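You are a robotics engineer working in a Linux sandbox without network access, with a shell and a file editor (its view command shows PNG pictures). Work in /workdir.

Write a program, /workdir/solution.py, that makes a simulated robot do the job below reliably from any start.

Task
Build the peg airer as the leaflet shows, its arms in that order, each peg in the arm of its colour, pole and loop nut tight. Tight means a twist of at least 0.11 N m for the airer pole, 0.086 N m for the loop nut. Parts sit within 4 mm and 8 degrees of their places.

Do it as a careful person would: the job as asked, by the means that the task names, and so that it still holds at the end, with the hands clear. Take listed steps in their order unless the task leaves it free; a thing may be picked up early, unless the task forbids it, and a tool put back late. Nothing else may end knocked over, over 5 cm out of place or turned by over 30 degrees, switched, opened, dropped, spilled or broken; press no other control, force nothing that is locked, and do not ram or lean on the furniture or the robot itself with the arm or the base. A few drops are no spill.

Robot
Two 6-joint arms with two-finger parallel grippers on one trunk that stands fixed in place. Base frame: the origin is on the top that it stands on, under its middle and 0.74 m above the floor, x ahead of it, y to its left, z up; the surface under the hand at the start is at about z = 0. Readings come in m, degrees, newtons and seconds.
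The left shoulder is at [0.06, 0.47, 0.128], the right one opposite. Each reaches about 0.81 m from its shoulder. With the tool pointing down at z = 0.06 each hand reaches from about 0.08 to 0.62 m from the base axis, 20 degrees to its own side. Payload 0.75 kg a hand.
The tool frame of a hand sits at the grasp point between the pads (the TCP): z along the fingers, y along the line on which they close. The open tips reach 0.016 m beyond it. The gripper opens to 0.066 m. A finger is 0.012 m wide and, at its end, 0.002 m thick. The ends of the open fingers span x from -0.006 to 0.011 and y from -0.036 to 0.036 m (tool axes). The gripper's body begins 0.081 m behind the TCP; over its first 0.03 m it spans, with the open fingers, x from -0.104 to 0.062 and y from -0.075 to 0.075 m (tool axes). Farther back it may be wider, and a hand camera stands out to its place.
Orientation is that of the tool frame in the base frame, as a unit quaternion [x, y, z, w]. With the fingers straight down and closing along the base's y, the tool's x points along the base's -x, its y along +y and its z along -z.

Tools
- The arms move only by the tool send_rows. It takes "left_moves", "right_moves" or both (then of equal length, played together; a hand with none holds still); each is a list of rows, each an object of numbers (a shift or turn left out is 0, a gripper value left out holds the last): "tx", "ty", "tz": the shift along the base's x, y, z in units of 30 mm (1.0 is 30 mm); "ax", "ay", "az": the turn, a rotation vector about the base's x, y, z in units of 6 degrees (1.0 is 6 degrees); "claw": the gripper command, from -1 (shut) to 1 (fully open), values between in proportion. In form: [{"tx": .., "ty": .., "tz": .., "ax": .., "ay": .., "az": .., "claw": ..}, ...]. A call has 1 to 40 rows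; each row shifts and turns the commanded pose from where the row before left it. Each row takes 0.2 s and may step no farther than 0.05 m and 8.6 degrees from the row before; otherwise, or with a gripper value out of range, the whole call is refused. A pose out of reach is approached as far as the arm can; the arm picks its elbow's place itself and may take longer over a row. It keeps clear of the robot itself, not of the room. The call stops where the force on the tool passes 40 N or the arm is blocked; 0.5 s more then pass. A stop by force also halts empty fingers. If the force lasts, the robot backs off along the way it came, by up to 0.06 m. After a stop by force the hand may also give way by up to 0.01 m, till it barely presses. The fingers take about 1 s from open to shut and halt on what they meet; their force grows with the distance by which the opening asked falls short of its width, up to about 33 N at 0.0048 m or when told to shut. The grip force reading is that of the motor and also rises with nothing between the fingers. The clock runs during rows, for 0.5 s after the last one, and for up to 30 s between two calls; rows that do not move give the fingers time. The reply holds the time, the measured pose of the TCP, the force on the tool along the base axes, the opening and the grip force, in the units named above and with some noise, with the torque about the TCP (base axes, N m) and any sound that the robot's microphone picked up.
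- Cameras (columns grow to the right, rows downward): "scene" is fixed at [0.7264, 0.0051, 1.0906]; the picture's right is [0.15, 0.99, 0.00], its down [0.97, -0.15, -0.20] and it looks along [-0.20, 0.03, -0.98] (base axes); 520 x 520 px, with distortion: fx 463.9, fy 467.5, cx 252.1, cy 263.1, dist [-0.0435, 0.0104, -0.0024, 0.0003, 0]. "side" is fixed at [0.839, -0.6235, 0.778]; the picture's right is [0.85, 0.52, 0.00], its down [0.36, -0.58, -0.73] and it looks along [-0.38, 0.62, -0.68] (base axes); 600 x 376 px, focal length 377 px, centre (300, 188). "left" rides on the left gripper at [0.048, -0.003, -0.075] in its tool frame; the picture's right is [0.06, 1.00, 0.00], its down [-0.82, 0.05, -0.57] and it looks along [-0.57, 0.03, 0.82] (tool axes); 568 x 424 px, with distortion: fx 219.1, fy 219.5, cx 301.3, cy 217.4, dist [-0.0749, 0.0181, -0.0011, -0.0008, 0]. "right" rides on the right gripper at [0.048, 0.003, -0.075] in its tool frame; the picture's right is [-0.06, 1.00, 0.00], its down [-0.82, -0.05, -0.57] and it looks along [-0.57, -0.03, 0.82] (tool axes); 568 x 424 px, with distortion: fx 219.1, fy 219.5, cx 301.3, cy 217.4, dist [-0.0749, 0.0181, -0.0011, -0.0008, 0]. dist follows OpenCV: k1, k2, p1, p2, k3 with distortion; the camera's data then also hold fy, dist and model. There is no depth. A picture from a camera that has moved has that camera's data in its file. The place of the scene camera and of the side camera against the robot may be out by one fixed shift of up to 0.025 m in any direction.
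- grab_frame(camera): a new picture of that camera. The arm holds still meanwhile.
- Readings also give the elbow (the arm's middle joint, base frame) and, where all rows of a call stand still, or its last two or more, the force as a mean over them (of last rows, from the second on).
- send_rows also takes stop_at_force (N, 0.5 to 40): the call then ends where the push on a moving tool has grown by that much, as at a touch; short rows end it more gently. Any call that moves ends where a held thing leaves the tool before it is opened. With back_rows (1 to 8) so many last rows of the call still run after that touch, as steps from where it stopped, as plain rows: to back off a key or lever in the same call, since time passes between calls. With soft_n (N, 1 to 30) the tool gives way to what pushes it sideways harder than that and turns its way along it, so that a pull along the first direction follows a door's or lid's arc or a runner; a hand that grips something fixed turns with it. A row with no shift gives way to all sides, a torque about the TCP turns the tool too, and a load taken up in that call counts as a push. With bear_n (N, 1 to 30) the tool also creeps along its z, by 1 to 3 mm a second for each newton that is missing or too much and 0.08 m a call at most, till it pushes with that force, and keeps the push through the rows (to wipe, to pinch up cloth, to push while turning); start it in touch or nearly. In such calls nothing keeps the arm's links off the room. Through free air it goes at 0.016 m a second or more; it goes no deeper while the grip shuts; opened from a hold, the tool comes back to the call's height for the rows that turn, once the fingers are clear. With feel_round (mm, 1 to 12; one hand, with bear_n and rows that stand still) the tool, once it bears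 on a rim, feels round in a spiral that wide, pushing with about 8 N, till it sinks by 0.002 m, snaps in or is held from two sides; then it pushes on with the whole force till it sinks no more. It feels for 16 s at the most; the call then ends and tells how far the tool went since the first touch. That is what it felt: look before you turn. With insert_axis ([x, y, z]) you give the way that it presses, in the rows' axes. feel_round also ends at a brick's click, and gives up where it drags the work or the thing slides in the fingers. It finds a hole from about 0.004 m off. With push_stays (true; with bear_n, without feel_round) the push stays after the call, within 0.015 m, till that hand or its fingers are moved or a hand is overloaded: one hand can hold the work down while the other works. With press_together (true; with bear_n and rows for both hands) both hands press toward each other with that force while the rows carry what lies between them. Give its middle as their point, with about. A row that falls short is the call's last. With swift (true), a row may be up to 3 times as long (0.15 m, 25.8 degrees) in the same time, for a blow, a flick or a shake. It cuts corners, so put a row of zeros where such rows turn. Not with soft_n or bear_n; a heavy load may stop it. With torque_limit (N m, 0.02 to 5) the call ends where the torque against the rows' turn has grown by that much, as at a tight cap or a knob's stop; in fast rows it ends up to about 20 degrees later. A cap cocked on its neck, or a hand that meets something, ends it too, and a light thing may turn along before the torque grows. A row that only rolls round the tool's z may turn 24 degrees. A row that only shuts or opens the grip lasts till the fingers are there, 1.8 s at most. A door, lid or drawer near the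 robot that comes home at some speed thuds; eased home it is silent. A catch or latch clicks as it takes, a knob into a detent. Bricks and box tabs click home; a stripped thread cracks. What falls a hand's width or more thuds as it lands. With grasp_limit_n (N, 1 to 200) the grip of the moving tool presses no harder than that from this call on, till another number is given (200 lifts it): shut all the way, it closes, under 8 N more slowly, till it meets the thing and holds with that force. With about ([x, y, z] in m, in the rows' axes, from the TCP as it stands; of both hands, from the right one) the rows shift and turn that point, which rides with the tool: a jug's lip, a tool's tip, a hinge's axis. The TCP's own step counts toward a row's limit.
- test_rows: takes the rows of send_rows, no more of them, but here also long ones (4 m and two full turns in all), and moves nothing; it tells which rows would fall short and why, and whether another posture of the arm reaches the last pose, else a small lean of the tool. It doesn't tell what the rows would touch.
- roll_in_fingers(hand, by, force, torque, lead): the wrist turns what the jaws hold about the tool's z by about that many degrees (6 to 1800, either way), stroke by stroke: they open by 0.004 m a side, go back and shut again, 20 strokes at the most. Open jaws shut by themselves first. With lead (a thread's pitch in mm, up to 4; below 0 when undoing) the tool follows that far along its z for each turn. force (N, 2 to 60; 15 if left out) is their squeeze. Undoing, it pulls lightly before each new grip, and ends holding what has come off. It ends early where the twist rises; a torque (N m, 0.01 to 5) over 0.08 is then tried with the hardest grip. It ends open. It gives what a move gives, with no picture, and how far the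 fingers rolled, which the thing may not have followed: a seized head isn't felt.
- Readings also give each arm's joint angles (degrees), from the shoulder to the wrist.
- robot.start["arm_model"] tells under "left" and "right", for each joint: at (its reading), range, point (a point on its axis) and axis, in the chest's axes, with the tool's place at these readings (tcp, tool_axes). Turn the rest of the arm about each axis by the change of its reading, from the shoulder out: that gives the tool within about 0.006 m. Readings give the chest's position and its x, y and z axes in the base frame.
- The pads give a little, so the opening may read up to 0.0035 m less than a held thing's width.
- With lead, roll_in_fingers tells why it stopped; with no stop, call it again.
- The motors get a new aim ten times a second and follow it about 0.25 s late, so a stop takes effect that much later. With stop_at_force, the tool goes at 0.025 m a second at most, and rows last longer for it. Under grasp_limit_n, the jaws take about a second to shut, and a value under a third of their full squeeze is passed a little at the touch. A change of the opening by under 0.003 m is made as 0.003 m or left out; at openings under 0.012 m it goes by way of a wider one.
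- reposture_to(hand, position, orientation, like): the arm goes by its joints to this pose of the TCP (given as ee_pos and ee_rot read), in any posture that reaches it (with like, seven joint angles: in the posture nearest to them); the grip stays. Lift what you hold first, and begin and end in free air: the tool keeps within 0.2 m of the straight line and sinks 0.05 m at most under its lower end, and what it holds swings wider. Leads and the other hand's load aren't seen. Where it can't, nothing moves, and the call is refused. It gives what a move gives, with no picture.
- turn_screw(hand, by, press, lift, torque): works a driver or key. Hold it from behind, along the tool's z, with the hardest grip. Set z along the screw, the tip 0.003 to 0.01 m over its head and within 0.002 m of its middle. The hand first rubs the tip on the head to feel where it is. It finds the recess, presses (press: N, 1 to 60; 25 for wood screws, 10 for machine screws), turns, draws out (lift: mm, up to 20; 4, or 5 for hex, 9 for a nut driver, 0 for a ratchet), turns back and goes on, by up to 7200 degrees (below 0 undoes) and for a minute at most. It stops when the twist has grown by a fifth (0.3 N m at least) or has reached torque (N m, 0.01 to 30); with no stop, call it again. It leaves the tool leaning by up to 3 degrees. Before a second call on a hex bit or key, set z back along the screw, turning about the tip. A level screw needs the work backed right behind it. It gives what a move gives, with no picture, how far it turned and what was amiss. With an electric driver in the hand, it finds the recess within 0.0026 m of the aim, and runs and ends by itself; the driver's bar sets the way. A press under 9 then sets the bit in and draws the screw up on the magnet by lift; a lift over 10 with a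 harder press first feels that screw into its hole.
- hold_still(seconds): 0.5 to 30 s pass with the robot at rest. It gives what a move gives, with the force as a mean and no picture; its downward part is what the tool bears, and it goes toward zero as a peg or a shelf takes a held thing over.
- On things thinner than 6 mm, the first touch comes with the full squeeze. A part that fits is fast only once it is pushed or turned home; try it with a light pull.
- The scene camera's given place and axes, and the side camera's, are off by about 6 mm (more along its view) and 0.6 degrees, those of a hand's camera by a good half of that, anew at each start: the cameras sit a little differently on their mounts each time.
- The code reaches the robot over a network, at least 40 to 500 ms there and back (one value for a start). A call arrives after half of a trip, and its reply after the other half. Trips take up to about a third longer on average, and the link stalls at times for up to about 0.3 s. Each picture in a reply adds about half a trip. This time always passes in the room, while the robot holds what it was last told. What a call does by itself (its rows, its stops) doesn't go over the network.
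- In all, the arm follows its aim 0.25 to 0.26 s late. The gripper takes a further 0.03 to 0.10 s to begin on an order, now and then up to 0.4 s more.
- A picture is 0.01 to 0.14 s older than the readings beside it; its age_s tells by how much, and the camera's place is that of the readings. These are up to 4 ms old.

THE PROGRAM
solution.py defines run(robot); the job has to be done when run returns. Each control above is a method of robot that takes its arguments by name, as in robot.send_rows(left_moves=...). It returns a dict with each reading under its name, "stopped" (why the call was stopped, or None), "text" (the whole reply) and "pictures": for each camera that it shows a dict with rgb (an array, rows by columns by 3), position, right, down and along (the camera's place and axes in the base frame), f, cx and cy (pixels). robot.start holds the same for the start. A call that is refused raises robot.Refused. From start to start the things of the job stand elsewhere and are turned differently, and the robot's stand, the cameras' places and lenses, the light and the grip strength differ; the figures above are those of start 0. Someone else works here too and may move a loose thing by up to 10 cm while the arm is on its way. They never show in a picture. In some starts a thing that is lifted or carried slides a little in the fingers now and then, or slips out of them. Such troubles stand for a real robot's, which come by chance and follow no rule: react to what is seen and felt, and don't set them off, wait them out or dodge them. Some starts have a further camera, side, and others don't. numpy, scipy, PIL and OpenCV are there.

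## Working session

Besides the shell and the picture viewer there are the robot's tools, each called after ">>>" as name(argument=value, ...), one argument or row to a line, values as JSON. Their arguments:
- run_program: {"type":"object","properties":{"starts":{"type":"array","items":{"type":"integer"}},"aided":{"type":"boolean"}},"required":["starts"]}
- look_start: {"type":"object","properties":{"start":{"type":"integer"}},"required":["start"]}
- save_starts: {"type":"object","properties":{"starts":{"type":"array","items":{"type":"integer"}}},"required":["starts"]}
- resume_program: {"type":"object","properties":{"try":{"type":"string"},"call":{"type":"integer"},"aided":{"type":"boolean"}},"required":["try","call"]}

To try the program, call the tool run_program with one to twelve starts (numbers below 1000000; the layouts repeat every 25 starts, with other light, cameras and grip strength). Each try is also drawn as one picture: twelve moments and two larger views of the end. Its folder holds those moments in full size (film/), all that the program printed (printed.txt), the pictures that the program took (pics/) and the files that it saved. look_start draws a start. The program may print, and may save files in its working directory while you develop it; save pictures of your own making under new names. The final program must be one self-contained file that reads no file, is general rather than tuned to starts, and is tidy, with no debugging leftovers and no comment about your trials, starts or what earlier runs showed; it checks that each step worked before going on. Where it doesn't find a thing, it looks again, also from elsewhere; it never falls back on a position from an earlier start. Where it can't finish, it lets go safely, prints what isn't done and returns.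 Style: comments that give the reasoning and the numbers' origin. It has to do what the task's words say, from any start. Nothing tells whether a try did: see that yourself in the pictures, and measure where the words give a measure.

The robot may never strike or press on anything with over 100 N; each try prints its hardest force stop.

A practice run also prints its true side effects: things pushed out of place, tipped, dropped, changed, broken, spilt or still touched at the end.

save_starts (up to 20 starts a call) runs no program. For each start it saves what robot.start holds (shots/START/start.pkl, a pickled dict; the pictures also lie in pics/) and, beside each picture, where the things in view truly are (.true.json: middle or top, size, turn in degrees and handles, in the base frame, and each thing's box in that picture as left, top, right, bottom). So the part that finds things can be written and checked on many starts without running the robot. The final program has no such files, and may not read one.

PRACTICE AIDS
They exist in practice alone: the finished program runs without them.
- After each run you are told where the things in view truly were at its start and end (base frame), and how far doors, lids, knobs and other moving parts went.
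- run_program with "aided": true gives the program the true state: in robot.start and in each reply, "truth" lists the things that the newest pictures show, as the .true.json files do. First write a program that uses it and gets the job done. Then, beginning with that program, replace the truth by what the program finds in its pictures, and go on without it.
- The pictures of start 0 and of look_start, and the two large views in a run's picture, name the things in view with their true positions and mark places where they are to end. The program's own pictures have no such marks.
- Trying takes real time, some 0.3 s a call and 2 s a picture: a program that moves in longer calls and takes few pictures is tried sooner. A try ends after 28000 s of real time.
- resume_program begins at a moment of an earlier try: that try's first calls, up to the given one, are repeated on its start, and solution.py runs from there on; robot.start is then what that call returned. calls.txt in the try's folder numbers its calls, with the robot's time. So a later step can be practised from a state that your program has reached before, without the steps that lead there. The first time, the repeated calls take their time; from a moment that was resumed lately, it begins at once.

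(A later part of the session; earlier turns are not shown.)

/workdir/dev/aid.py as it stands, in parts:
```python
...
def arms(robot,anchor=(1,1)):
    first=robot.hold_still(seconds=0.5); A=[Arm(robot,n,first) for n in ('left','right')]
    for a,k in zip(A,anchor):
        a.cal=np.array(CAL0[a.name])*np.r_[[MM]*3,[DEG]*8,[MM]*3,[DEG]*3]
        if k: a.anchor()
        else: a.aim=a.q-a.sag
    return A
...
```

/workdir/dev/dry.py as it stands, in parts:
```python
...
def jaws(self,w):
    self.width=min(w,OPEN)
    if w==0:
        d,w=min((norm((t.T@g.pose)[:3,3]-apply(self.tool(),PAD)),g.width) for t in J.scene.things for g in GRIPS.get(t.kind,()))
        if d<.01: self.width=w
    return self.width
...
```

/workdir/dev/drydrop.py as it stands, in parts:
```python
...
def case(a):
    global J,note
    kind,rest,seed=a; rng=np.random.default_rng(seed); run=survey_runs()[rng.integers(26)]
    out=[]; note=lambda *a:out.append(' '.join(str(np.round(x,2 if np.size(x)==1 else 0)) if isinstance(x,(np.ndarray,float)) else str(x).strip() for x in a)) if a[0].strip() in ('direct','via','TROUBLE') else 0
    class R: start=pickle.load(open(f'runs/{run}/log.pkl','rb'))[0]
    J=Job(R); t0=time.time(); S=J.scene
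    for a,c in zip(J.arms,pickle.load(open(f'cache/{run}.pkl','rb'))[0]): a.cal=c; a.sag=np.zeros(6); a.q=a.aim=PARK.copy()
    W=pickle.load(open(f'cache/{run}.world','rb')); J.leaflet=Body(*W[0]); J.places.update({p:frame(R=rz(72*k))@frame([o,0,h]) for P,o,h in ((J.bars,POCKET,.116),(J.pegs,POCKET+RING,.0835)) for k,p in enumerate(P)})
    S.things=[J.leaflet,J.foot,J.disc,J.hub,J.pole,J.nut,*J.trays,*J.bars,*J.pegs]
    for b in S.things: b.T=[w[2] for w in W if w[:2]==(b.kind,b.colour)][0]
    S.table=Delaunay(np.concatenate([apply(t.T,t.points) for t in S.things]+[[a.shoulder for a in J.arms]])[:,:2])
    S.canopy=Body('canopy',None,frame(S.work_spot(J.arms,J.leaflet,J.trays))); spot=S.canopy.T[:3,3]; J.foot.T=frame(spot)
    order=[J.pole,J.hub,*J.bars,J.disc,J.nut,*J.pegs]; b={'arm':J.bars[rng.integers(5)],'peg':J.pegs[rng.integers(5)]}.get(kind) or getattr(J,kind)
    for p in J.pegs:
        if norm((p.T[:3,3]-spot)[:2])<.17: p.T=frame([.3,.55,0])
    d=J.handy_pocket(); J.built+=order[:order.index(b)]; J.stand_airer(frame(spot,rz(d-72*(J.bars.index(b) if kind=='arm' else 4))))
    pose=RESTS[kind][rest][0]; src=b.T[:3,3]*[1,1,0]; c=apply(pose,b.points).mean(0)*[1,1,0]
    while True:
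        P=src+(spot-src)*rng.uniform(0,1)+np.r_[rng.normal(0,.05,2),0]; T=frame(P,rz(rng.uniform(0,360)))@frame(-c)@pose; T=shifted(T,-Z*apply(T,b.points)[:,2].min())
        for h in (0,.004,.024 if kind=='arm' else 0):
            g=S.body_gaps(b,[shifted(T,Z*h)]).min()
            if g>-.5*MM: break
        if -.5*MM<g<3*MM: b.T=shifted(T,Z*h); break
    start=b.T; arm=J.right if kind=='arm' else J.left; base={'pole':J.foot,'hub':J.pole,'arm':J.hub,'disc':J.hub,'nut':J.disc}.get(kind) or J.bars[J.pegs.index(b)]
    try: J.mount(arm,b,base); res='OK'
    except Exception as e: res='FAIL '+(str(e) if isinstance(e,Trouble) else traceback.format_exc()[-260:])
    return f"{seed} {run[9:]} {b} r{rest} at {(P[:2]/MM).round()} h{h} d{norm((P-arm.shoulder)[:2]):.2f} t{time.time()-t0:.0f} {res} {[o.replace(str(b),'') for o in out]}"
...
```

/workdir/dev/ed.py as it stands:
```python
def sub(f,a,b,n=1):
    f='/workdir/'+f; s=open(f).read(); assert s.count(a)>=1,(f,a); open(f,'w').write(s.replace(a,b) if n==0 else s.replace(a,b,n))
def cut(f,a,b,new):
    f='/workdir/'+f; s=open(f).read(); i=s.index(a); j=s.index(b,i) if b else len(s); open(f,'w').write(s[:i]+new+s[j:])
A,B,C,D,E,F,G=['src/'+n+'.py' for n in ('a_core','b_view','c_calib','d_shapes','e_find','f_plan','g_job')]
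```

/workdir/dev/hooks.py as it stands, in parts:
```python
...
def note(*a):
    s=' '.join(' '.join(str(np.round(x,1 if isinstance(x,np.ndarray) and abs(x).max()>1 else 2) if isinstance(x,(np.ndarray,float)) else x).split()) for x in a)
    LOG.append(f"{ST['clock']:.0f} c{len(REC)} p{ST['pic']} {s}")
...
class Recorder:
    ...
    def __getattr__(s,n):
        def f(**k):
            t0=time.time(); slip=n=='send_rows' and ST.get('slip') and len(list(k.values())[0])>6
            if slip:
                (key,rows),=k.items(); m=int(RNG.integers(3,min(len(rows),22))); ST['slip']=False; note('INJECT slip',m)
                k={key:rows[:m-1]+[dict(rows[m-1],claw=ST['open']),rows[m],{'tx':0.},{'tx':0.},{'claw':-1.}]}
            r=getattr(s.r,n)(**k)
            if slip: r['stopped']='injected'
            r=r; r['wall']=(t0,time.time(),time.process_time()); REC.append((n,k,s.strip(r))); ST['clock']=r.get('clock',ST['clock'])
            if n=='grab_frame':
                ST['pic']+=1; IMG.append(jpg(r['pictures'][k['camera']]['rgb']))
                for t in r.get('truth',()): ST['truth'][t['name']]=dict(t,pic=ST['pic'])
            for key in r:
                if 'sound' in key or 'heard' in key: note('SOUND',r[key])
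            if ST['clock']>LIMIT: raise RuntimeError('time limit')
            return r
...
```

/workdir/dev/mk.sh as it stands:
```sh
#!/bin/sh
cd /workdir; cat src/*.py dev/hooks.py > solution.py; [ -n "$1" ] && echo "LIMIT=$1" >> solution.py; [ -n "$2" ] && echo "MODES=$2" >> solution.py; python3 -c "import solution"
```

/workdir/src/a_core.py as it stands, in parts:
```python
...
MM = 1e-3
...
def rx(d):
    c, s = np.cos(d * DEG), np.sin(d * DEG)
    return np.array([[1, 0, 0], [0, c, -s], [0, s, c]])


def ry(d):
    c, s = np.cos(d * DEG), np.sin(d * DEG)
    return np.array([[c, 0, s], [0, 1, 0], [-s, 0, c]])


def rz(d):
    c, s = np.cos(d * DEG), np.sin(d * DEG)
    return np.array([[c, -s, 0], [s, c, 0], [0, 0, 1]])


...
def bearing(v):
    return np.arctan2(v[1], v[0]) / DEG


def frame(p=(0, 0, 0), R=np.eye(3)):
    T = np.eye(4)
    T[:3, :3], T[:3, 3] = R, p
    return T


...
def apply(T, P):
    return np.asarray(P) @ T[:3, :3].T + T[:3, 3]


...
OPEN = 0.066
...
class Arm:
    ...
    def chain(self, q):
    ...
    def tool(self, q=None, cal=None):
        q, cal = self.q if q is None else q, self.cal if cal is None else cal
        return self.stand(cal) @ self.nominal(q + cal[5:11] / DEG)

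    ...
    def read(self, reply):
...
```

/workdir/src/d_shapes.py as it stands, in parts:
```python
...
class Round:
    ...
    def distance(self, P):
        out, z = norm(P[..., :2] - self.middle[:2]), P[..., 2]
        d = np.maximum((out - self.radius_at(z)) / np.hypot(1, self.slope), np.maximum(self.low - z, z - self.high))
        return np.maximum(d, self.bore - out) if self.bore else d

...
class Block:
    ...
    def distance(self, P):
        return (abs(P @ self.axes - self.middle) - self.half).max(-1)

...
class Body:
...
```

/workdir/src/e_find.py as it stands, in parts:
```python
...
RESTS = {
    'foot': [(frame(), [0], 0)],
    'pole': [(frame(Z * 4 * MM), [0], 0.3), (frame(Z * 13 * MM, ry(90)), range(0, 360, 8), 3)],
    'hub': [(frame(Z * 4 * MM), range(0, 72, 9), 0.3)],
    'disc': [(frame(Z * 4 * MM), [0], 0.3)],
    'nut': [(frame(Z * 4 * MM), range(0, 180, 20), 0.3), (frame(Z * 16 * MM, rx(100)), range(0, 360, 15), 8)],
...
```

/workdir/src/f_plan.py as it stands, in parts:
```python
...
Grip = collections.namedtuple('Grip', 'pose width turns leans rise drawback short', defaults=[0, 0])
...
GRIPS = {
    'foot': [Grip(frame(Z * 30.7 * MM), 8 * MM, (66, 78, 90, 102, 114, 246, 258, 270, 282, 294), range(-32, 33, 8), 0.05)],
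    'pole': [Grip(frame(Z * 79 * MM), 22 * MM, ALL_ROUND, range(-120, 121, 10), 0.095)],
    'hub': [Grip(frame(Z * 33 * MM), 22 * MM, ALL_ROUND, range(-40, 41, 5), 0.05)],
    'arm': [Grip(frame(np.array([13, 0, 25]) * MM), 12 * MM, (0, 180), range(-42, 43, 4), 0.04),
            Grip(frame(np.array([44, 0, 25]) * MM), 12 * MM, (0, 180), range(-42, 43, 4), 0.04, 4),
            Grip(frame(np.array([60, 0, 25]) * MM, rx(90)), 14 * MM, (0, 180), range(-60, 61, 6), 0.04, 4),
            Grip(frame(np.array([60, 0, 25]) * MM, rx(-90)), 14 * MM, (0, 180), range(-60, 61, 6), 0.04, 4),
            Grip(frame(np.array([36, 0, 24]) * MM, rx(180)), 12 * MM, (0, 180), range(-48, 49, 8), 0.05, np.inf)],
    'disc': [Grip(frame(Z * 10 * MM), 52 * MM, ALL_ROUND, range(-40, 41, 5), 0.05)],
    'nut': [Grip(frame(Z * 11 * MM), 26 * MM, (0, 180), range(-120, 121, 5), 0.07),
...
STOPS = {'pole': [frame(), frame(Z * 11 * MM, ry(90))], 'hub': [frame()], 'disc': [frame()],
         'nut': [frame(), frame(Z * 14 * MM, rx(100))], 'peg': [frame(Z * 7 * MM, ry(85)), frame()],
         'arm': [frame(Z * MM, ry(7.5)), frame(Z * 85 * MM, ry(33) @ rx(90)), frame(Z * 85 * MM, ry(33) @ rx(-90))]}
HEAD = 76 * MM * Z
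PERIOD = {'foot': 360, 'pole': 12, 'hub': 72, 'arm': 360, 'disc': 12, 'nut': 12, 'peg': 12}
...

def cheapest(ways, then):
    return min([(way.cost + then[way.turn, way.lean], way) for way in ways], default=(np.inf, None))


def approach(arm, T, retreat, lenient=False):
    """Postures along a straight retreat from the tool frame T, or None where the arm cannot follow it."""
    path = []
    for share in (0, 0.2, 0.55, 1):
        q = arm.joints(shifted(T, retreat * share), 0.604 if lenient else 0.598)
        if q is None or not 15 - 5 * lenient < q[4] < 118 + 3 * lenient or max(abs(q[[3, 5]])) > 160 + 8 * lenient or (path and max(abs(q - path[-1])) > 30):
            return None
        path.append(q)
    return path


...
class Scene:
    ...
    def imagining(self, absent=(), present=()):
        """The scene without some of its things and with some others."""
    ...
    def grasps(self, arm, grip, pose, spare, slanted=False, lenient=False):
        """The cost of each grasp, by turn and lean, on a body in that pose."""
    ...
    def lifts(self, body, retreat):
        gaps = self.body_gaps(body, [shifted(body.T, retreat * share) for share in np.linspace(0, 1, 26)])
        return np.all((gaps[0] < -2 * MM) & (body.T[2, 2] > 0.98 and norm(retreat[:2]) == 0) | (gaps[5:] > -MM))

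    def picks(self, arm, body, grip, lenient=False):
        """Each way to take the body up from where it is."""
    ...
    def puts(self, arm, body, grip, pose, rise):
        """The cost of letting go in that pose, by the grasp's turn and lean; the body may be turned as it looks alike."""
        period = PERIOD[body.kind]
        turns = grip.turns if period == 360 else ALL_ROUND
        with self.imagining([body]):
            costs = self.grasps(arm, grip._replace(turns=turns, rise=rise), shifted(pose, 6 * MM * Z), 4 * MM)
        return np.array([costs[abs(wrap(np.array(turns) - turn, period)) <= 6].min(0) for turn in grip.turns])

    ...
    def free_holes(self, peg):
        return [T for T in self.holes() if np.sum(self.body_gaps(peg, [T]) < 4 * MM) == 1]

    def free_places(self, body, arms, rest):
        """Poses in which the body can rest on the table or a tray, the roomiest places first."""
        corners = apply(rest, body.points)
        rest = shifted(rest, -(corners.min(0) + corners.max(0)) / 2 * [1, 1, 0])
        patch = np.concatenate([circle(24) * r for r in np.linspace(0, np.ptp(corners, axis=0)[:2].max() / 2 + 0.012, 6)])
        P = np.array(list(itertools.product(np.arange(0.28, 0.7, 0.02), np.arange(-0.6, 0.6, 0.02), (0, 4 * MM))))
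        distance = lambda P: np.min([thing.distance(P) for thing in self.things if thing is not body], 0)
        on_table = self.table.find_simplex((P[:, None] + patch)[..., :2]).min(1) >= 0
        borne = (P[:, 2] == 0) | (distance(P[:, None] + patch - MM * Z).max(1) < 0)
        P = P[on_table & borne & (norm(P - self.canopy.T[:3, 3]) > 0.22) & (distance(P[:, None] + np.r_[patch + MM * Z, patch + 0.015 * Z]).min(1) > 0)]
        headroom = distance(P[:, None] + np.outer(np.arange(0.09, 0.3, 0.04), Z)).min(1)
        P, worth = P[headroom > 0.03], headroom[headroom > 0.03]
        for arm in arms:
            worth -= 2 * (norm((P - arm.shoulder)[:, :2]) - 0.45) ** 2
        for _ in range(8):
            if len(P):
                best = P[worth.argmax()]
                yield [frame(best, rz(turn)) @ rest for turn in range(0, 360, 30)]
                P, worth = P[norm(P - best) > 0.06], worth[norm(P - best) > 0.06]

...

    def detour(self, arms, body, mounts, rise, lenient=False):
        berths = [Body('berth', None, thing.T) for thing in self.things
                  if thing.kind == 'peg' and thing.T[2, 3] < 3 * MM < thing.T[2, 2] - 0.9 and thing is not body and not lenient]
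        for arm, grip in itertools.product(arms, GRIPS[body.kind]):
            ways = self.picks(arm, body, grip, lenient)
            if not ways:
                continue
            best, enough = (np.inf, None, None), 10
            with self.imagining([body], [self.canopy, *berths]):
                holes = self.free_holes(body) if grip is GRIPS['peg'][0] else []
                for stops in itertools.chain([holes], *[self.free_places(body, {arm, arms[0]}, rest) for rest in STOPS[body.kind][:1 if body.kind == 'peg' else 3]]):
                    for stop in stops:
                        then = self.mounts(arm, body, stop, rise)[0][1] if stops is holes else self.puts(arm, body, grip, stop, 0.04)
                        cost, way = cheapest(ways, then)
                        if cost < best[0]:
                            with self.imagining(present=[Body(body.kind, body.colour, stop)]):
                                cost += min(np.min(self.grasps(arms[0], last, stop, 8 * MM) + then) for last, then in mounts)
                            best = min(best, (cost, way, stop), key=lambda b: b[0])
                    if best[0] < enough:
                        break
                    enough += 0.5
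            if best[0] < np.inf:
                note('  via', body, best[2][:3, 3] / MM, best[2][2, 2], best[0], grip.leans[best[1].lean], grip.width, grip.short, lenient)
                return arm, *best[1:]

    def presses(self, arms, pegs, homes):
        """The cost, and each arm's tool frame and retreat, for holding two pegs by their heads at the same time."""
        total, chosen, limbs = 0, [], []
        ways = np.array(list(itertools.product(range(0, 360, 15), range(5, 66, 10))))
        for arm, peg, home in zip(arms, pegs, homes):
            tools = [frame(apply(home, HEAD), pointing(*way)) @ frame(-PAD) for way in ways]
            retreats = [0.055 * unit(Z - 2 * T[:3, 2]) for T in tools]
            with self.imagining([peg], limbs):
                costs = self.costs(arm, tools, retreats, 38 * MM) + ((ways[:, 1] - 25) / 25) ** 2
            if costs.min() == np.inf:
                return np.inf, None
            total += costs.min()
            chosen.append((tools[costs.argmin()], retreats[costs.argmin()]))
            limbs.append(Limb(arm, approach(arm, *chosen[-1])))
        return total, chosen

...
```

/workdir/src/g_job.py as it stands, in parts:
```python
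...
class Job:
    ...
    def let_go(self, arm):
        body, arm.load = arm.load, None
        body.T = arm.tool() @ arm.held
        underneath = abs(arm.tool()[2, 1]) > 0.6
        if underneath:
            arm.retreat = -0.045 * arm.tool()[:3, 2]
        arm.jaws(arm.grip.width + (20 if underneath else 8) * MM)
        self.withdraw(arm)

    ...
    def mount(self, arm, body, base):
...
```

```bash
cd /workdir && cp -r src src_v5 && python3 - <<'E'
exec(open('/workdir/dev/ed.py').read())
sub(F,"""            Grip(frame(np.array([60, 0, 25]) * MM, rx(90)), 14 * MM, (0, 180), range(-60, 61, 6), 0.04, 4),
            Grip(frame(np.array([60, 0, 25]) * MM, rx(-90)), 14 * MM, (0, 180), range(-60, 61, 6), 0.04, 4),
            Grip(frame(np.array([36, 0, 24]) * MM, rx(180)), 12 * MM, (0, 180), range(-48, 49, 8), 0.05, np.inf)],
""","""            *[Grip(frame(np.array([x, 0, 25]) * MM, rx(roll)), width * MM, (0, 180), range(-48, 49, 8), 0.05, np.inf, 2 * MM)
              for x in (28, 48) for roll, width in ((90, 14), (-90, 14), (180, 12))]],
""")
sub(F,"""         'arm': [frame(Z * MM, ry(7.5)), frame(Z * 85 * MM, ry(33) @ rx(90)), frame(Z * 85 * MM, ry(33) @ rx(-90))]}
""","""         'arm': [frame(Z * MM, ry(7.5))] + [frame(Z * h * MM, ry(22) @ rx(roll)) for h, roll in ((38, 18), (38, -18), (66, 105), (66, -105))]}
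""")
cut(F,"    def detour(","    def presses(",'''    def detour(self, arms, body, mounts, rise, lenient=False):
        berths = [Body('berth', None, thing.T) for thing in self.things
                  if thing.kind == 'peg' and thing.T[2, 3] < 3 * MM < thing.T[2, 2] - 0.9 and thing is not body and not lenient]
        rests = STOPS[body.kind][:1 if body.kind == 'peg' else 3]
        if body.kind == 'arm' and body.T[2, 2] < -0.7:
            rests, mounts = STOPS['arm'][3:], [(grip, 0) for grip in GRIPS['arm'][2:4]]
        for arm, grip in itertools.product(arms, GRIPS[body.kind]):
            ways = self.picks(arm, body, grip, lenient)
            if not ways:
                continue
            best, enough = (np.inf, None, None), 10
            with self.imagining([body], [self.canopy, *berths]):
                holes = self.free_holes(body) if grip is GRIPS['peg'][0] else []
                for stops in itertools.chain([holes], *[self.free_places(body, {arm, arms[0]}, rest) for rest in rests]):
                    for stop in stops:
                        then = self.mounts(arm, body, stop, rise)[0][1] if stops is holes else self.puts(arm, body, grip, stop, 0.04)
                        cost, way = cheapest(ways, then)
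                        if cost < best[0]:
                            lying = Body(body.kind, body.colour, settled(body, stop))
                            with self.imagining(present=[lying]):
                                cost += min(np.min(self.grasps(arms[0], last, lying.T, 8 * MM) + then) for last, then in mounts)
                            best = min(best, (cost, way, stop), key=lambda b: b[0])
                    if best[0] < enough:
                        break
                    enough += 0.5
            if best[0] < np.inf:
                note('  via', body, best[2][:3, 3] / MM, best[2][2, 2], best[0], grip.leans[best[1].lean], grip.width, grip.short, lenient)
                return arm, *best[1:]

''')
sub(F,"def cheapest(",'''def settled(body, T):
    """The pose that a body comes to when it is let go in the pose T: a bar drops onto its nearest face."""
    if body.kind != 'arm':
        return T
    return frame(T[:3, 3] * [1, 1, 0], rz(bearing(T[:3, 0]))) @ max((rest[0] for rest in RESTS['arm'][1:]), key=lambda rest: rest[2, :3] @ T[2, :3])


def cheapest(''')
sub(G,"""        if underneath:
            arm.retreat = -0.045 * arm.tool()[:3, 2]
        arm.jaws(arm.grip.width + (20 if underneath else 8) * MM)
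""","""        if underneath:
            arm.retreat, body.strayed = -0.045 * arm.tool()[:3, 2], True
        arm.jaws(OPEN if underneath else arm.grip.width + 8 * MM)
""")
sub('dev/drydrop.py',"rng.uniform(0,1)+np.r_[rng.normal(0,.05,2),0]","rng.uniform(0,.4)+np.r_[rng.normal(0,.04,2),0]")
E
time python3 dev/drydrop.py arm 23234 15 | cut -c1-250
```

```text
0 121 blue arm r2 at [ 343. -417.] h0.004 d0.29 t44 FAIL the blue arm cannot be picked up []
1 111 green arm r3 at [ 554. -377.] h0.024 d0.50 t77 FAIL the green arm cannot be picked up ['via  [ 477. -132.   38.] 0.88 13.24 40 0.01 0.0 False', 'via  [ 532. -229.   38.] 0.88 11.58 -42 0.01 0 False', 'via  [ 532. -229.   38.] 0.88 10.53 -42 0.0
2 120 yellow arm r2 at [ 334. -170.] h0 d0.41 t16 OK ['via  [ 349. -368.   38.] 0.88 12.98 16 0.01 0.0 False', 'via  [ 280. -291.    1.] 0.99 5.2 -6 0.01 0 False', 'direct  3.05 -26 (0.008, False) 0 False']
3 120 red arm r3 at [ 515. -343.] h0.004 d0.47 t2 FAIL the red arm cannot be picked up []
4 117 pink arm r4 at [ 471. -251.] h0.024 d0.47 t5 FAIL the right arm cannot follow a line ['via  [ 235. -244.   66.] -0.24 4.61 40 0.01 0.0 False']
5 116 pink arm r2 at [ 472. -240.] h0.024 d0.47 t43 FAIL the pink arm cannot be picked up []
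6 110 green arm r3 at [ 551. -246.] h0.024 d0.54 t13 OK ['via  [ 224. -341.   38.] 0.88 6.13 -24 0.01 0.0 False', 'direct  4.09 -18 (0.008, False) 0 False']
7 123 blue arm r2 at [ 365. -244.] h0.004 d0.38 t10 OK ['via  [ 349. -288.   38.] 0.88 7.61 24 0.01 0.0 False', 'direct  4.59 -22 (0.008, False) 0 False']
8 117 yellow arm r3 at [ 412. -379.] h0.004 d0.36 t13 OK ['via  [ 239. -144.   38.] 0.88 9.42 24 0.01 0.0 False', 'direct  4.83 -22 (0.008, False) 0 False']
9 109 pink arm r4 at [ 489. -219.] h0.024 d0.50 t32 FAIL the pink arm cannot be picked up []
10 119 pink arm r2 at [ 515. -158.] h0.024 d0.55 t16 OK ['via  [ 349. -248.   38.] 0.88 10.42 32 0.01 0.0 False', 'via  [ 349. -240.    1.] 0.99 9.74 -10 0.01 0 False', 'direct  8.01 -34 (0.008, False) 4 False']
11 102 red arm r3 at [ 580. -357.] h0.024 d0.53 t15 OK ['via  [ 224. -321.   38.] 0.88 7.59 -24 0.01 0.0 False', 'direct  3.33 -22 (0.008, False) 0 False']
12 114 yellow arm r2 at [ 463. -239.] h0.024 d0.46 t21 FAIL the yellow arm cannot be picked up []
13 122 pink arm r3 at [ 457. -312.] h0.024 d0.43 t21 OK ['via  [ 224. -301.   38.] 0.88 7.73 -24 0.01 0.0 False', 'via  [ 349. -260.    1.] 0.99 5.94 -38 0.01 0 False', 'direct  3.92 -22 (0.008, False) 0 False']
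14 102 pink arm r4 at [ 330. -298.] h0.024 d0.32 t25 OK ['via  [ 515. -184.   66.] -0.24 7.18 -40 0.01 0.0 False', 'via  [ 616. -181.   38.] 0.88 11.64 -40 0.01 0.0 False', 'via  [ 217. -308.   38.] 0.88 10.15 -40 0.01 0.0 False', 'direct  3.86 -22 (
real	3m7.983s
user	5m34.637s
sys	0m12.173s
```

```bash
cd /workdir && python3 - <<'E'
exec(open('/workdir/dev/ed.py').read())
sub(G,"arm.retreat, body.strayed = -0.045 * arm.tool()[:3, 2], True","arm.retreat, body.T, body.strayed = -0.045 * arm.tool()[:3, 2], settled(body, body.T), True")
sub('dev/drydrop.py',"    try: J.mount(","""    if os.environ.get('WHY'):
        for g in GRIPS[kind]:
            w=S.picks(arm,b,g); print(seed,'picks',sorted({(g.turns[x.turn],g.leans[x.lean]) for x in w}),S.lifts(b,.05*Z))
        print('yaw',bearing(b.T[:3,0]),'places',[[p[0][:2,3].round(2).tolist() for p in S.free_places(b,[arm],r)] for r in STOPS[kind][1:2]])
        globals()['note']=print
    try: J.mount(""")
E
for s in 0 3 5 12; do WHY=1 timeout 12 python3 -u dev/drydrop.py arm 23234 1 $s | grep -v "picks \[\] True" | cut -c1-330; done;  WHY=1 python3 dev/drydrop.py arm 23234 1 4 | tail -4 | cut -c1-600
```

```text
0 picks [(0, -40), (0, -32), (0, -24), (0, -16), (0, 8), (0, 16), (180, -16), (180, -8)] True
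0 picks [(0, -16), (0, -8), (0, 0), (0, 8), (180, 0), (180, 8), (180, 16), (180, 24)] True
yaw -31.4079921800202 places [[[0.43, -0.13], [0.37, 0.29]]]
mount blue arm
3 picks [] False
3 picks [] False
3 picks [] False
3 picks [] False
3 picks [] False
3 picks [] False
3 picks [] False
3 picks [] False
yaw -24.673012293112393 places [[[0.47, -0.11], [0.21, -0.35], [0.21, 0.27], [0.41, 0.29]]]
mount red arm
3 120 red arm r3 at [ 515. -343.] h0.004 d0.47 t5 FAIL the red arm cannot be picked up []
5 picks [(0, -40), (0, -32), (0, -24), (0, -16), (0, -8), (0, 0), (0, 8), (0, 16), (0, 24), (0, 32), (0, 40), (180, -40), (180, -32), (180, -24), (180, -16), (180, -8), (180, 0), (180, 8), (180, 16), (180, 24), (180, 32), (180, 40)] True
5 picks [(0, -48), (0, -40), (0, -32), (0, -24), (0, -16), (0, -8), (0, 0), (0, 8), (0, 16), (0, 24), (0, 32), (0, 40), (0, 48), (180, -32), (180, -24), (180, -16), (180, -8), (180, 0), (180, 8), (180, 16), (180, 24), (180, 32), (180, 40), (180, 48)] True
yaw 138.01279708278656 places [[[0.49, -0.09], [0.21, 0.35], [0.41, 0.33]]]
mount pink arm
12 picks [] False
12 picks [] False
12 picks [] False
12 picks [] False
12 picks [] False
12 picks [] False
12 picks [] False
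12 picks [] False
yaw 82.99484877236614 places [[[0.21, 0.39], [0.43, 0.37]]]
mount yellow arm
  grip pink arm 12.0
  refit pink arm 1.0  45 [-0. -0.  0. -0.  0. -0.]
  line [ 84.6496   7.2581 148.6691 -87.1754  63.9384  55.5751] [ 87.2646   6.1554 148.9045 -84.2548  65.0809  54.3599] None None [ 95.2427   3.195  148.964  -75.6718  69.0822  50.9103]
4 117 pink arm r4 at [ 471. -251.] h0.024 d0.47 t8 FAIL the right arm cannot follow a line []
```

```bash
cd /workdir && python3 - <<'E'
exec(open('/workdir/dev/ed.py').read())
sub(F,"np.linspace(0, np.ptp(corners, axis=0)[:2].max() / 2 + 0.012, 6)","np.linspace(0, min(np.ptp(corners, axis=0)[:2].max() / 2 + 0.012, 0.05), 6)")
sub(F,"""                yield [frame(best, rz(turn)) @ rest for turn in range(0, 360, 30)]
""","""                poses = [frame(best, rz(turn)) @ rest for turn in range(0, 360, 30)]
                shadows = [apply(T, body.points) * [1, 1, 0] + (best[2] + 2 * MM) * Z for T in poses]
                yield [T for T, S in zip(poses, shadows) if distance(S).min() > MM and self.table.find_simplex(S[:, :2]).min() >= 0]
""")
sub(F,"if q is None or not 15 - 5 * lenient","if q is None or q[2] > 141 or not 15 - 5 * lenient")
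E
time python3 dev/drydrop.py arm 23234 20 | cut -c1-210
```

```text
0 121 blue arm r2 at [ 343. -417.] h0.004 d0.29 t44 FAIL the blue arm cannot be picked up []
1 111 green arm r3 at [ 554. -377.] h0.024 d0.50 t14 OK ['via  [ 417. -152.   38.] 0.88 9.89 40 0.01 0.0 False', 'direct  2.84 -22 (0.008, False) 0 False']
2 120 yellow arm r2 at [ 334. -170.] h0 d0.41 t96 FAIL the yellow arm cannot be picked up []
3 120 red arm r3 at [ 515. -343.] h0.004 d0.47 t2 FAIL the red arm cannot be picked up []
4 117 pink arm r4 at [ 471. -251.] h0.024 d0.47 t14 OK ['via  [ 235. -244.   66.] -0.24 5.22 -24 0.01 0.0 False', 'via  [ 349. -208.   38.] 0.88 11.24 16 0.01 0.0 False', 'direct  3.59 -26 (0.008, False) 0 Fals
5 116 pink arm r2 at [ 472. -240.] h0.024 d0.47 t9 OK ['via  [ 361. -164.   38.] 0.88 9.83 24 0.01 0.0 False', 'direct  4.28 -22 (0.008, False) 0 False']
6 110 green arm r3 at [ 551. -246.] h0.024 d0.54 t13 OK ['via  [ 264. -261.   38.] 0.88 6.73 -24 0.01 0.0 False', 'direct  3.49 -18 (0.008, False) 0 False']
7 123 blue arm r2 at [ 365. -244.] h0.004 d0.38 t10 OK ['via  [ 349. -308.   38.] 0.88 9.12 24 0.01 0.0 False', 'direct  4.47 -14 (0.008, False) 0 False']
8 117 yellow arm r3 at [ 412. -379.] h0.004 d0.36 t13 OK ['via  [ 224. -241.   38.] 0.88 10.07 -16 0.01 0.0 False', 'direct  3.86 -26 (0.008, False) 0 False']
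9 109 pink arm r4 at [ 489. -219.] h0.024 d0.50 t32 FAIL the pink arm cannot be picked up []
10 119 pink arm r2 at [ 515. -158.] h0.024 d0.55 t11 OK ['via  [ 356. -341.   38.] 0.88 9.91 40 0.01 0.0 False', 'direct  7.06 -34 (0.008, False) 4 False']
11 102 red arm r3 at [ 580. -357.] h0.024 d0.53 t15 OK ['via  [ 264. -241.   38.] 0.88 8.24 -24 0.01 0.0 False', 'direct  2.69 -22 (0.008, False) 0 False']
12 114 yellow arm r2 at [ 463. -239.] h0.024 d0.46 t24 FAIL the yellow arm cannot be picked up []
13 122 pink arm r3 at [ 457. -312.] h0.024 d0.43 t14 OK ['via  [ 437. -132.   38.] 0.88 12.2 40 0.01 0.0 False', 'direct  3.02 -22 (0.008, False) 0 False']
14 102 pink arm r4 at [ 330. -298.] h0.024 d0.32 t15 OK ['via  [ 364. -245.   66.] -0.24 8.14 -32 0.01 0.0 False', 'via  [ 383. -172.   38.] 0.88 9.04 32 0.01 0.0 False', 'direct  3.84 -22 (0.008, False) 0 Fals
15 123 blue arm r2 at [ 366. -279.] h0.024 d0.36 t11 OK ['via  [ 349. -308.   38.] 0.88 7.92 -16 0.01 0.0 False', 'direct  4.47 -14 (0.008, False) 0 False']
16 113 green arm r3 at [ 559. -287.] h0.004 d0.53 t2 FAIL the green arm cannot be picked up []
17 118 pink arm r2 at [ 403. -302.] h0.024 d0.38 t11 OK ['via  [ 361. -124.   38.] 0.88 14.63 16 0.01 0.0 False', 'direct  3.79 -22 (0.008, False) 0 False']
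18 122 yellow arm r3 at [ 383. -266.] h0.004 d0.38 t39 FAIL the yellow arm cannot be picked up []
19 114 green arm r4 at [ 467. -182.] h0.004 d0.50 t2 FAIL the green arm cannot be picked up []
real	3m30.462s
user	6m12.816s
sys	0m13.802s
```

```bash
cd /workdir && python3 - <<'E'
exec(open('/workdir/dev/ed.py').read())
sub(F,"""[frame(Z * MM, ry(7.5))] + [frame(Z * h * MM, ry(22) @ rx(roll)) for h, roll in ((38, 18), (38, -18), (66, 105), (66, -105))]}""",
"""[frame(Z * MM, ry(7.5))] + [frame(Z * height * MM, ry(pitch) @ rx(side * roll)) for height, pitch, roll in
                                            ((38, 22, 18), (68, 35, 12), (80, 28, 105)) for side in (1, -1)]}""")
sub(F,"[:1 if body.kind == 'peg' else 3]","[:1 if body.kind == 'peg' else 5]")
sub(F,"STOPS['arm'][3:]","STOPS['arm'][5:]")
E
for s in 0 9; do python3 dev/drydrop.py arm 23234 1 $s | cut -c1-260 & done; wait;  for s in 2 18; do python3 dev/drydrop.py arm 23234 1 $s | cut -c1-260 & done; wait;  (python3 dev/drydrop.py peg 111112 18; python3 dev/drydrop.py pole 1 10; python3 dev/drydrop.py nut 1 8 ) 2>&1 | cut -c1-200
```

```text
9 109 pink arm r4 at [ 489. -219.] h0.024 d0.50 t13 OK ['via  [ 378. -326.   80.] -0.23 7.87 -16 0.01 0.0 False', 'via  [ 376. -381.   38.] 0.88 9.36 -24 0.01 0.0 False', 'direct  5.35 -26 (0.008, False) 0 False']
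0 121 blue arm r2 at [ 343. -417.] h0.004 d0.29 t72 FAIL the blue arm cannot be picked up []
2 120 yellow arm r2 at [ 334. -170.] h0 d0.41 t17 OK ['via  [ 377. -127.   68.] 0.8 12.36 -8 0.01 0.0 False', 'direct  5.66 -22 (0.008, False) 0 False']
18 122 yellow arm r3 at [ 383. -266.] h0.004 d0.38 t23 OK ['via  [ 247. -357.   68.] 0.8 12.22 0 0.01 0.0 False', 'direct  3.54 -18 (0.008, False) 0 False']
Still running in the background as job /tmp/bash_jobs.1000/c1b36f53e920 (pid 3634).
```

```bash
tail -n +5 /tmp/bash_jobs.1000/c1b36f53e920/stdout
```

```text
0 121 green peg r1 at [305. 520.] h0 d0.25 t3 OK ['direct  5.71 80 (0.008, False) 0 False']
1 111 blue peg r1 at [538. 479.] h0 d0.48 t3 OK ['direct  5.57 48 (0.008, False) 1 False']
2 120 red peg r1 at [236. 464.] h0 d0.18 t64 OK ['via  [520. 222.  11.] 0.09 14.64 -32 0.03 0 False', 'direct  6.05 48 (0.008, False) 1 False']
3 120 red peg r1 at [310. 376.] h0 d0.27 t28 OK ['via  [520. 222.  11.] 0.09 10.13 88 0.03 0.0 False', 'direct  6.05 48 (0.008, False) 1 False']
4 117 pink peg r1 at [476. 184.] h0 d0.50 t6 FAIL the pink peg cannot be picked up []
5 116 red peg r2 at [336. 234.] h0 d0.36 t324 FAIL the red peg cannot be picked up ['via blue peg [405. 277.  10.] 1.0 11.38 16 0.03 0 False', 'via blue peg [599. 227.  11.] 0.09 11.95 48 0.03 0 False
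6 110 green peg r1 at [313. 416.] h0 d0.26 t2 OK ['direct  6.37 88 (0.008, False) 0 False']
7 123 blue peg r1 at [319. 305.] h0 d0.31 t51 OK ['via  [481. 327.  11.] 0.09 11.47 104 0.03 0 False', 'direct  5.71 48 (0.008, False) 1 False']
8 117 yellow peg r1 at [299. 395.] h0 d0.25 t2 OK ['direct  7.55 88 (0.008, False) 0 False']
9 109 pink peg r1 at [398. 300.] h0.004 d0.38 t70 OK ['via  [540. 342.  11.] 0.09 14.5 112 0.01 0 False', 'direct  5.51 48 (0.008, False) 1 False']
10 119 yellow peg r1 at [605. 227.] h0.004 d0.60 t43 OK ['via  [447. 321.  11.] 0.09 15.83 56 0.03 0.0 False', 'direct  5.88 56 (0.008, False) 0 False']
11 102 blue peg r2 at [538. 115.] h0 d0.59 t75 OK ['via  [580. 342.  11.] 0.09 14.87 -112 0.01 0 False', 'direct  5.71 48 (0.008, False) 1 False']
12 114 pink peg r1 at [337. 578.] h0 d0.30 t2 OK ['direct  4.83 48 (0.008, False) 1 False']
13 122 pink peg r1 at [547. 209.] h0.004 d0.55 t92 OK ['via  [501. 267.  11.] 0.09 13.84 88 0.03 0 False', 'direct  5.51 48 (0.008, False) 1 False']
14 102 blue peg r1 at [564. 162.] h0 d0.59 t78 OK ['via  [520. 342.  11.] 0.09 14.16 -112 0.03 0.0 False', 'direct  5.71 48 (0.008, False) 1 False']
15 123 blue peg r1 at [309. 407.] h0 d0.26 t3 OK ['direct  9.66 48 (0.004, False) 1 False']
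16 113 pink peg r1 at [345. 604.] h0 d0.31 t2 OK ['direct  4.85 48 (0.008, False) 1 False']
17 118 red peg r2 at [282. 226.] h0 d0.33 t53 OK ['via  [539. 307.  11.] 0.09 12.64 -120 0.01 0 False', 'direct  7.25 80 (0.008, False) 0 False']
0 121 white pole r1 at [462. 319.] h0.004 d0.43 t2 OK ['direct  55.17 70 (0.005, True) 0 False']
1 111 white pole r1 at [505. 348.] h0.004 d0.46 t2 OK ['direct  53.51 -70 (0.008, False) 0 False']
2 120 white pole r1 at [519. 331.] h0.004 d0.48 t2 OK ['direct  55.33 -70 (0.008, False) 0 False']
3 120 white pole r1 at [468. 253.] h0.004 d0.46 t3 FAIL the white pole cannot be picked up []
4 117 white pole r1 at [497. 222.] h0 d0.50 t73 OK ['via  [378. 486.  11.] 0.0 24.79 -90 0.02 0 False', 'direct  19.55 -40 (0.008, False) 0 False']
5 116 white pole r1 at [489. 367.] h0.004 d0.44 t2 OK ['direct  84.94 90 (0.008, False) 0 False']
6 110 white pole r1 at [534. 309.] h0.004 d0.50 t2 OK ['direct  90.25 90 (0.004, False) 0 False']
7 123 white pole r1 at [414. 264.] h0.004 d0.41 t3 FAIL the white pole cannot be picked up []
8 117 white pole r1 at [532. 406.] h0.004 d0.48 t74 OK ['via  [378. 486.  11.] 0.0 26.08 -80 0.02 0 False', 'direct  19.55 -40 (0.008, False) 0 False']
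9 109 white pole r1 at [517. 363.] h0.004 d0.47 t2 OK ['direct  55.38 70 (0.005, True) 0 False']
0 121 white nut r1 at [546. 307.] h0.004 d0.51 t3 OK ['direct  17.9 -64 (0.008, False) 0 False']
1 111 white nut r1 at [516. 394.] h0.004 d0.46 t3 OK ['direct  21.76 -72 (0.008, False) 0 False']
2 120 white nut r1 at [425. 316.] h0.004 d0.40 t98 OK ['via  [509. 359.  18.] -0.17 23.41 -128 0.03 0 False', 'direct  28.41 80 (0.004, False) 0 False']
3 120 white nut r1 at [500. 227.] h0.004 d0.50 t3 OK ['direct  12.48 -48 (0.008, False) 0 False']
4 117 white nut r1 at [549. 216.] h0 d0.55 t3 OK ['direct  25.3 80 (0.008, False) 0 False']
5 116 white nut r1 at [556. 359.] h0.004 d0.51 t3 OK ['direct  22.05 -72 (0.008, False) 0 False']
6 110 white nut r1 at [556. 377.] h0.004 d0.50 t3 OK ['direct  20.08 72 (0.008, False) 0 False']
7 123 white nut r1 at [473. 259.] h0.004 d0.46 t79 OK ['via  [591. 399.  18.] -0.17 15.55 -104 0.03 0 False', 'direct  12.13 -48 (0.008, False) 0 False']
```

```bash
cd /workdir && sed -i 's/RNG.integers(3,min(len(rows),22))/RNG.integers(1,min(len(rows),13))/' dev/hooks.py && python3 dev/dry.py 107 111 | cut -c1-400 && sh dev/mk.sh 2800 "{(0.493,-0.019):{'arm':[1,0,0,1,0,0,1]},(0.48,0.041):{'pole':[1],'nut':[1]},(0.467,-0.015):{'disc':[1],'peg':[0,0,1,0,0,1]},(0.484,0.069):{'hub':[1],'arm':[0,1,0,0,0,1]}}"
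```

```text
107 t34 OK via 0 ['press red peg green peg [3.29 3.76 3.23 7.41] [35, 25]', 'press pink peg yellow peg [ inf 2.99  inf 3.1 ] [25, 25]', 'press blue peg yellow peg [5.1   inf 5.76 5.29] [25, 25]']
111 t74 OK via 2 ['press red peg green peg [3.34 3.84 3.29 6.7 ] [35, 25]', 'press pink peg yellow peg [ inf 2.99  inf 3.18] [25, 25]', 'press blue peg yellow peg [5.18  inf 5.84 5.34] [25, 25]']
```

>>> run_program(
  starts=[157,160,161,164],
  aided=true,
)

```text
start 157: the program ran to its end; ended at 2092 s after 1018 calls; force stops 0; side effects: none; picture: runs/040_start157/film.png
truly, at the start (base frame, m): airer foot middle [0.493, -0.019, 0.016], turned 97.0 degrees; airer hub middle [0.507, 0.251, 0.023], turned 92.0 degrees; red airer arm middle [0.58, -0.33, 0.022], turned 75.0 degrees; red swivel peg middle [0.43, 0.501, 0.038], turned -171.0 degrees; yellow airer arm middle [0.45, -0.295, 0.022], turned 75.0 degrees; yellow swivel peg middle [0.376, 0.287, 0.038], turned 93.0 degrees; green airer arm middle [0.537, -0.318, 0.022], turned 75.0 degrees; green swivel peg middle [0.415, 0.308, 0.048], turned -74.0 degrees; blue airer arm middle [0.406, -0.284, 0.022], turned 75.0 degrees; blue swivel peg middle [0.377, 0.48, 0.038], turned -25.0 degrees; pink airer arm middle [0.493, -0.307, 0.022], turned 75.0 degrees; pink swivel peg middle [0.499, 0.468, 0.038], turned 110.0 degrees; clamp disc middle [0.59, 0.254, 0.01], turned 92.0 degrees; airer pole middle [0.499, 0.381, 0.08], turned 92.0 degrees; loop nut middle [0.584, 0.374, 0.029], turned 92.0 degrees; airer leaflet middle [0.166, -0.053, 0.133], turned 88.0 degrees
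truly, at the end (base frame, m): airer foot middle [0.378, 0.051, 0.016], turned 100.0 degrees; airer hub middle [0.378, 0.051, 0.129], turned -72.0 degrees; red airer arm middle [0.463, 0.021, 0.132], turned -20.0 degrees; red swivel peg middle [0.52, 0.001, 0.123], turned -105.0 degrees; yellow airer arm middle [0.432, 0.123, 0.132], turned 52.0 degrees; yellow swivel peg middle [0.469, 0.17, 0.122], turned 25.0 degrees; green airer arm middle [0.326, 0.124, 0.132], turned 126.0 degrees; green swivel peg middle [0.291, 0.172, 0.122], turned -131.0 degrees; blue airer arm middle [0.293, 0.022, 0.132], turned -161.0 degrees; blue swivel peg middle [0.237, 0.002, 0.122], turned -137.0 degrees; pink airer arm middle [0.381, -0.039, 0.132], turned -88.0 degrees; pink swivel peg middle [0.383, -0.099, 0.122], turned 167.0 degrees; clamp disc middle [0.379, 0.052, 0.154], turned 31.0 degrees; airer pole middle [0.378, 0.051, 0.096], turned 8.0 degrees; loop nut middle [0.378, 0.051, 0.185], turned -130.0 degrees; airer parts tray middle [0.514, 0.312, 0.037], turned 92.0 degrees
['TROUBLE the red arm left the fingers', 'TROUBLE the yellow arm left the fingers', 'TROUBLE the green arm left the fingers']

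start 160: the program ran to its end; ended at 1051 s after 596 calls; force stops 0; side effects: none; picture: runs/040_start160/film.png
truly, at the start (base frame, m): airer foot middle [0.48, 0.041, 0.016], turned 60.0 degrees; airer hub middle [0.52, 0.255, 0.023], turned 93.0 degrees; red airer arm middle [0.585, -0.32, 0.022], turned 80.0 degrees; red swivel peg middle [0.435, 0.443, 0.038], turned 151.0 degrees; yellow airer arm middle [0.453, -0.296, 0.022], turned 80.0 degrees; yellow swivel peg middle [0.65, 0.109, 0.038], turned -103.0 degrees; green airer arm middle [0.541, -0.312, 0.022], turned 80.0 degrees; green swivel peg middle [0.31, 0.427, 0.038], turned 104.0 degrees; blue airer arm middle [0.408, -0.288, 0.022], turned 80.0 degrees; blue swivel peg middle [0.349, 0.311, 0.038], turned -12.0 degrees; pink airer arm middle [0.497, -0.304, 0.022], turned 80.0 degrees; pink swivel peg middle [0.595, 0.2, 0.017], turned -140.0 degrees; clamp disc middle [0.602, 0.26, 0.01], turned 93.0 degrees; airer pole middle [0.509, 0.385, 0.08], turned 93.0 degrees; loop nut middle [0.595, 0.38, 0.029], turned 93.0 degrees; airer leaflet middle [0.176, 0.007, 0.133], turned 90.0 degrees
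truly, at the end (base frame, m): airer foot middle [0.388, 0.054, 0.016], turned 63.0 degrees; airer hub middle [0.387, 0.054, 0.129], turned 138.0 degrees; red airer arm middle [0.47, 0.018, 0.13], turned -24.0 degrees; red swivel peg middle [0.435, 0.443, 0.038], turned 151.0 degrees; yellow airer arm middle [0.448, 0.121, 0.13], turned 48.0 degrees; yellow swivel peg middle [0.65, 0.109, 0.038], turned -103.0 degrees; green airer arm middle [0.343, 0.132, 0.13], turned 120.0 degrees; green swivel peg middle [0.31, 0.427, 0.038], turned 104.0 degrees; blue airer arm middle [0.3, 0.035, 0.13], turned -168.0 degrees; blue swivel peg middle [0.349, 0.311, 0.038], turned -12.0 degrees; pink airer arm middle [0.378, -0.036, 0.13], turned -96.0 degrees; pink swivel peg middle [0.595, 0.201, 0.017], turned -140.0 degrees; clamp disc middle [0.388, 0.054, 0.155], turned 33.0 degrees; airer pole middle [0.388, 0.054, 0.096], turned 129.0 degrees; loop nut middle [0.306, -0.006, 0.009], turned -35.0 degrees; airer arm tray middle [0.508, -0.31, 0.012], turned 80.0 degrees
Stopped, because the white nut cannot be picked up.
Not done: the white nut is not fitted.
Not done: the red peg is not fitted.
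Not done: the yellow peg is not fitted.
Not done: the green peg is not fitted.
Not done: the blue peg is not fitted.
Not done: the pink peg is not fitted.
['TROUBLE the white pole left the fingers', 'TROUBLE the white nut left the fingers', 'TROUBLE the white nut is not in its place', 'TROUBLE the white nut cannot be picked up']

start 161: the program ran to its end; ended at 1960 s after 1066 calls; force stops 0; side effects: none; picture: runs/040_start161/film.png
truly, at the start (base frame, m): airer foot middle [0.467, -0.015, 0.016], turned 80.0 degrees; airer hub middle [0.498, 0.26, 0.023], turned 90.0 degrees; red airer arm middle [0.557, -0.379, 0.022], turned 73.0 degrees; red swivel peg middle [0.376, 0.143, 0.038], turned 118.0 degrees; yellow airer arm middle [0.428, -0.34, 0.022], turned 73.0 degrees; yellow swivel peg middle [0.599, 0.156, 0.038], turned -158.0 degrees; green airer arm middle [0.514, -0.366, 0.022], turned 73.0 degrees; green swivel peg middle [0.683, 0.206, 0.038], turned 10.0 degrees; blue airer arm middle [0.384, -0.327, 0.022], turned 73.0 degrees; blue swivel peg middle [0.603, 0.47, 0.038], turned -52.0 degrees; pink airer arm middle [0.471, -0.353, 0.022], turned 73.0 degrees; pink swivel peg middle [0.667, 0.247, 0.009], turned -112.0 degrees; clamp disc middle [0.58, 0.26, 0.01], turned 90.0 degrees; airer pole middle [0.495, 0.39, 0.08], turned 90.0 degrees; loop nut middle [0.58, 0.38, 0.029], turned 90.0 degrees; airer leaflet middle [0.176, -0.026, 0.133], turned 95.0 degrees
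truly, at the end (base frame, m): airer foot middle [0.381, 0.051, 0.016], turned 86.0 degrees; airer hub middle [0.38, 0.051, 0.129], turned 141.0 degrees; red airer arm middle [0.464, 0.017, 0.132], turned -23.0 degrees; red swivel peg middle [0.519, -0.006, 0.122], turned 99.0 degrees; yellow airer arm middle [0.439, 0.119, 0.132], turned 48.0 degrees; yellow swivel peg middle [0.479, 0.164, 0.122], turned 110.0 degrees; green airer arm middle [0.333, 0.127, 0.132], turned 122.0 degrees; green swivel peg middle [0.302, 0.178, 0.122], turned 13.0 degrees; blue airer arm middle [0.294, 0.027, 0.132], turned -164.0 degrees; blue swivel peg middle [0.236, 0.011, 0.122], turned 179.0 degrees; pink airer arm middle [0.376, -0.039, 0.132], turned -93.0 degrees; pink swivel peg middle [0.372, -0.1, 0.122], turned 170.0 degrees; clamp disc middle [0.381, 0.051, 0.154], turned -45.0 degrees; airer pole middle [0.381, 0.051, 0.096], turned 18.0 degrees; loop nut middle [0.381, 0.051, 0.185], turned -132.0 degrees; airer arm tray middle [0.481, -0.36, 0.012], turned 73.0 degrees
['TROUBLE the blue arm has swung in the fingers', 'TROUBLE the blue arm cannot be placed as it is held', 'TROUBLE the slate disc left the fingers', 'TROUBLE the red peg left the fingers']

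start 164: the program ran to its end; ended at 387 s after 162 calls; force stops 1, the hardest at 40 N; side effects: none; picture: runs/040_start164/film.png
truly, at the start (base frame, m): airer foot middle [0.484, 0.069, 0.016], turned 95.0 degrees; airer hub middle [0.498, 0.31, 0.023], turned 90.0 degrees; red airer arm middle [0.574, -0.27, 0.022], turned 90.0 degrees; red swivel peg middle [0.329, 0.414, 0.038], turned -119.0 degrees; yellow airer arm middle [0.439, -0.271, 0.022], turned 90.0 degrees; yellow swivel peg middle [0.678, 0.187, 0.009], turned 128.0 degrees; green airer arm middle [0.529, -0.27, 0.022], turned 90.0 degrees; green swivel peg middle [0.318, 0.495, 0.038], turned -62.0 degrees; blue airer arm middle [0.394, -0.271, 0.022], turned 90.0 degrees; blue swivel peg middle [0.686, 0.32, 0.038], turned 151.0 degrees; pink airer arm middle [0.484, -0.271, 0.022], turned 90.0 degrees; pink swivel peg middle [0.478, 0.222, 0.038], turned -7.0 degrees; clamp disc middle [0.58, 0.31, 0.01], turned 90.0 degrees; airer pole middle [0.495, 0.44, 0.08], turned 90.0 degrees; loop nut middle [0.58, 0.43, 0.029], turned 90.0 degrees; airer leaflet middle [0.201, 0.087, 0.133], turned 85.0 degrees
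truly, at the end (base frame, m): airer foot middle [0.411, 0.063, 0.016], turned 100.0 degrees; airer hub middle [0.497, 0.31, 0.023], turned 90.0 degrees; red airer arm middle [0.574, -0.27, 0.022], turned 90.0 degrees; red swivel peg middle [0.329, 0.414, 0.038], turned -119.0 degrees; yellow airer arm middle [0.439, -0.271, 0.022], turned 90.0 degrees; yellow swivel peg middle [0.678, 0.187, 0.009], turned 128.0 degrees; green airer arm middle [0.529, -0.27, 0.022], turned 90.0 degrees; green swivel peg middle [0.318, 0.495, 0.038], turned -62.0 degrees; blue airer arm middle [0.394, -0.271, 0.022], turned 90.0 degrees; blue swivel peg middle [0.686, 0.32, 0.038], turned 151.0 degrees; pink airer arm middle [0.484, -0.271, 0.022], turned 90.0 degrees; pink swivel peg middle [0.461, 0.205, 0.01], turned -43.0 degrees; clamp disc middle [0.579, 0.31, 0.01], turned 90.0 degrees; airer pole middle [0.574, 0.406, 0.015], turned -117.0 degrees; loop nut middle [0.579, 0.431, 0.029], turned 90.0 degrees; airer parts tray middle [0.509, 0.37, 0.037], turned 90.0 degrees
Stopped, because the white pole cannot be picked up.
Not done: the white pole is not fitted.
Not done: the white hub is not fitted.
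Not done: the red arm is not fitted.
Not done: the yellow arm is not fitted.
Not done: the green arm is not fitted.
Not done: the blue arm is not fitted.
Not done: the pink arm is not fitted.
Not done: the slate disc is not fitted.
Not done: the white nut is not fitted.
Not done: the red peg is not fitted.
Not done: the yellow peg is not fitted.
Not done: the green peg is not fitted.
Not done: the blue peg is not fitted.
Not done: the pink peg is not fitted.
['TROUBLE the left arm was stopped', 'TROUBLE the white pole has swung in the fingers', 'TROUBLE the left arm was stopped', 'TROUBLE the fingers missed the white pole']
```

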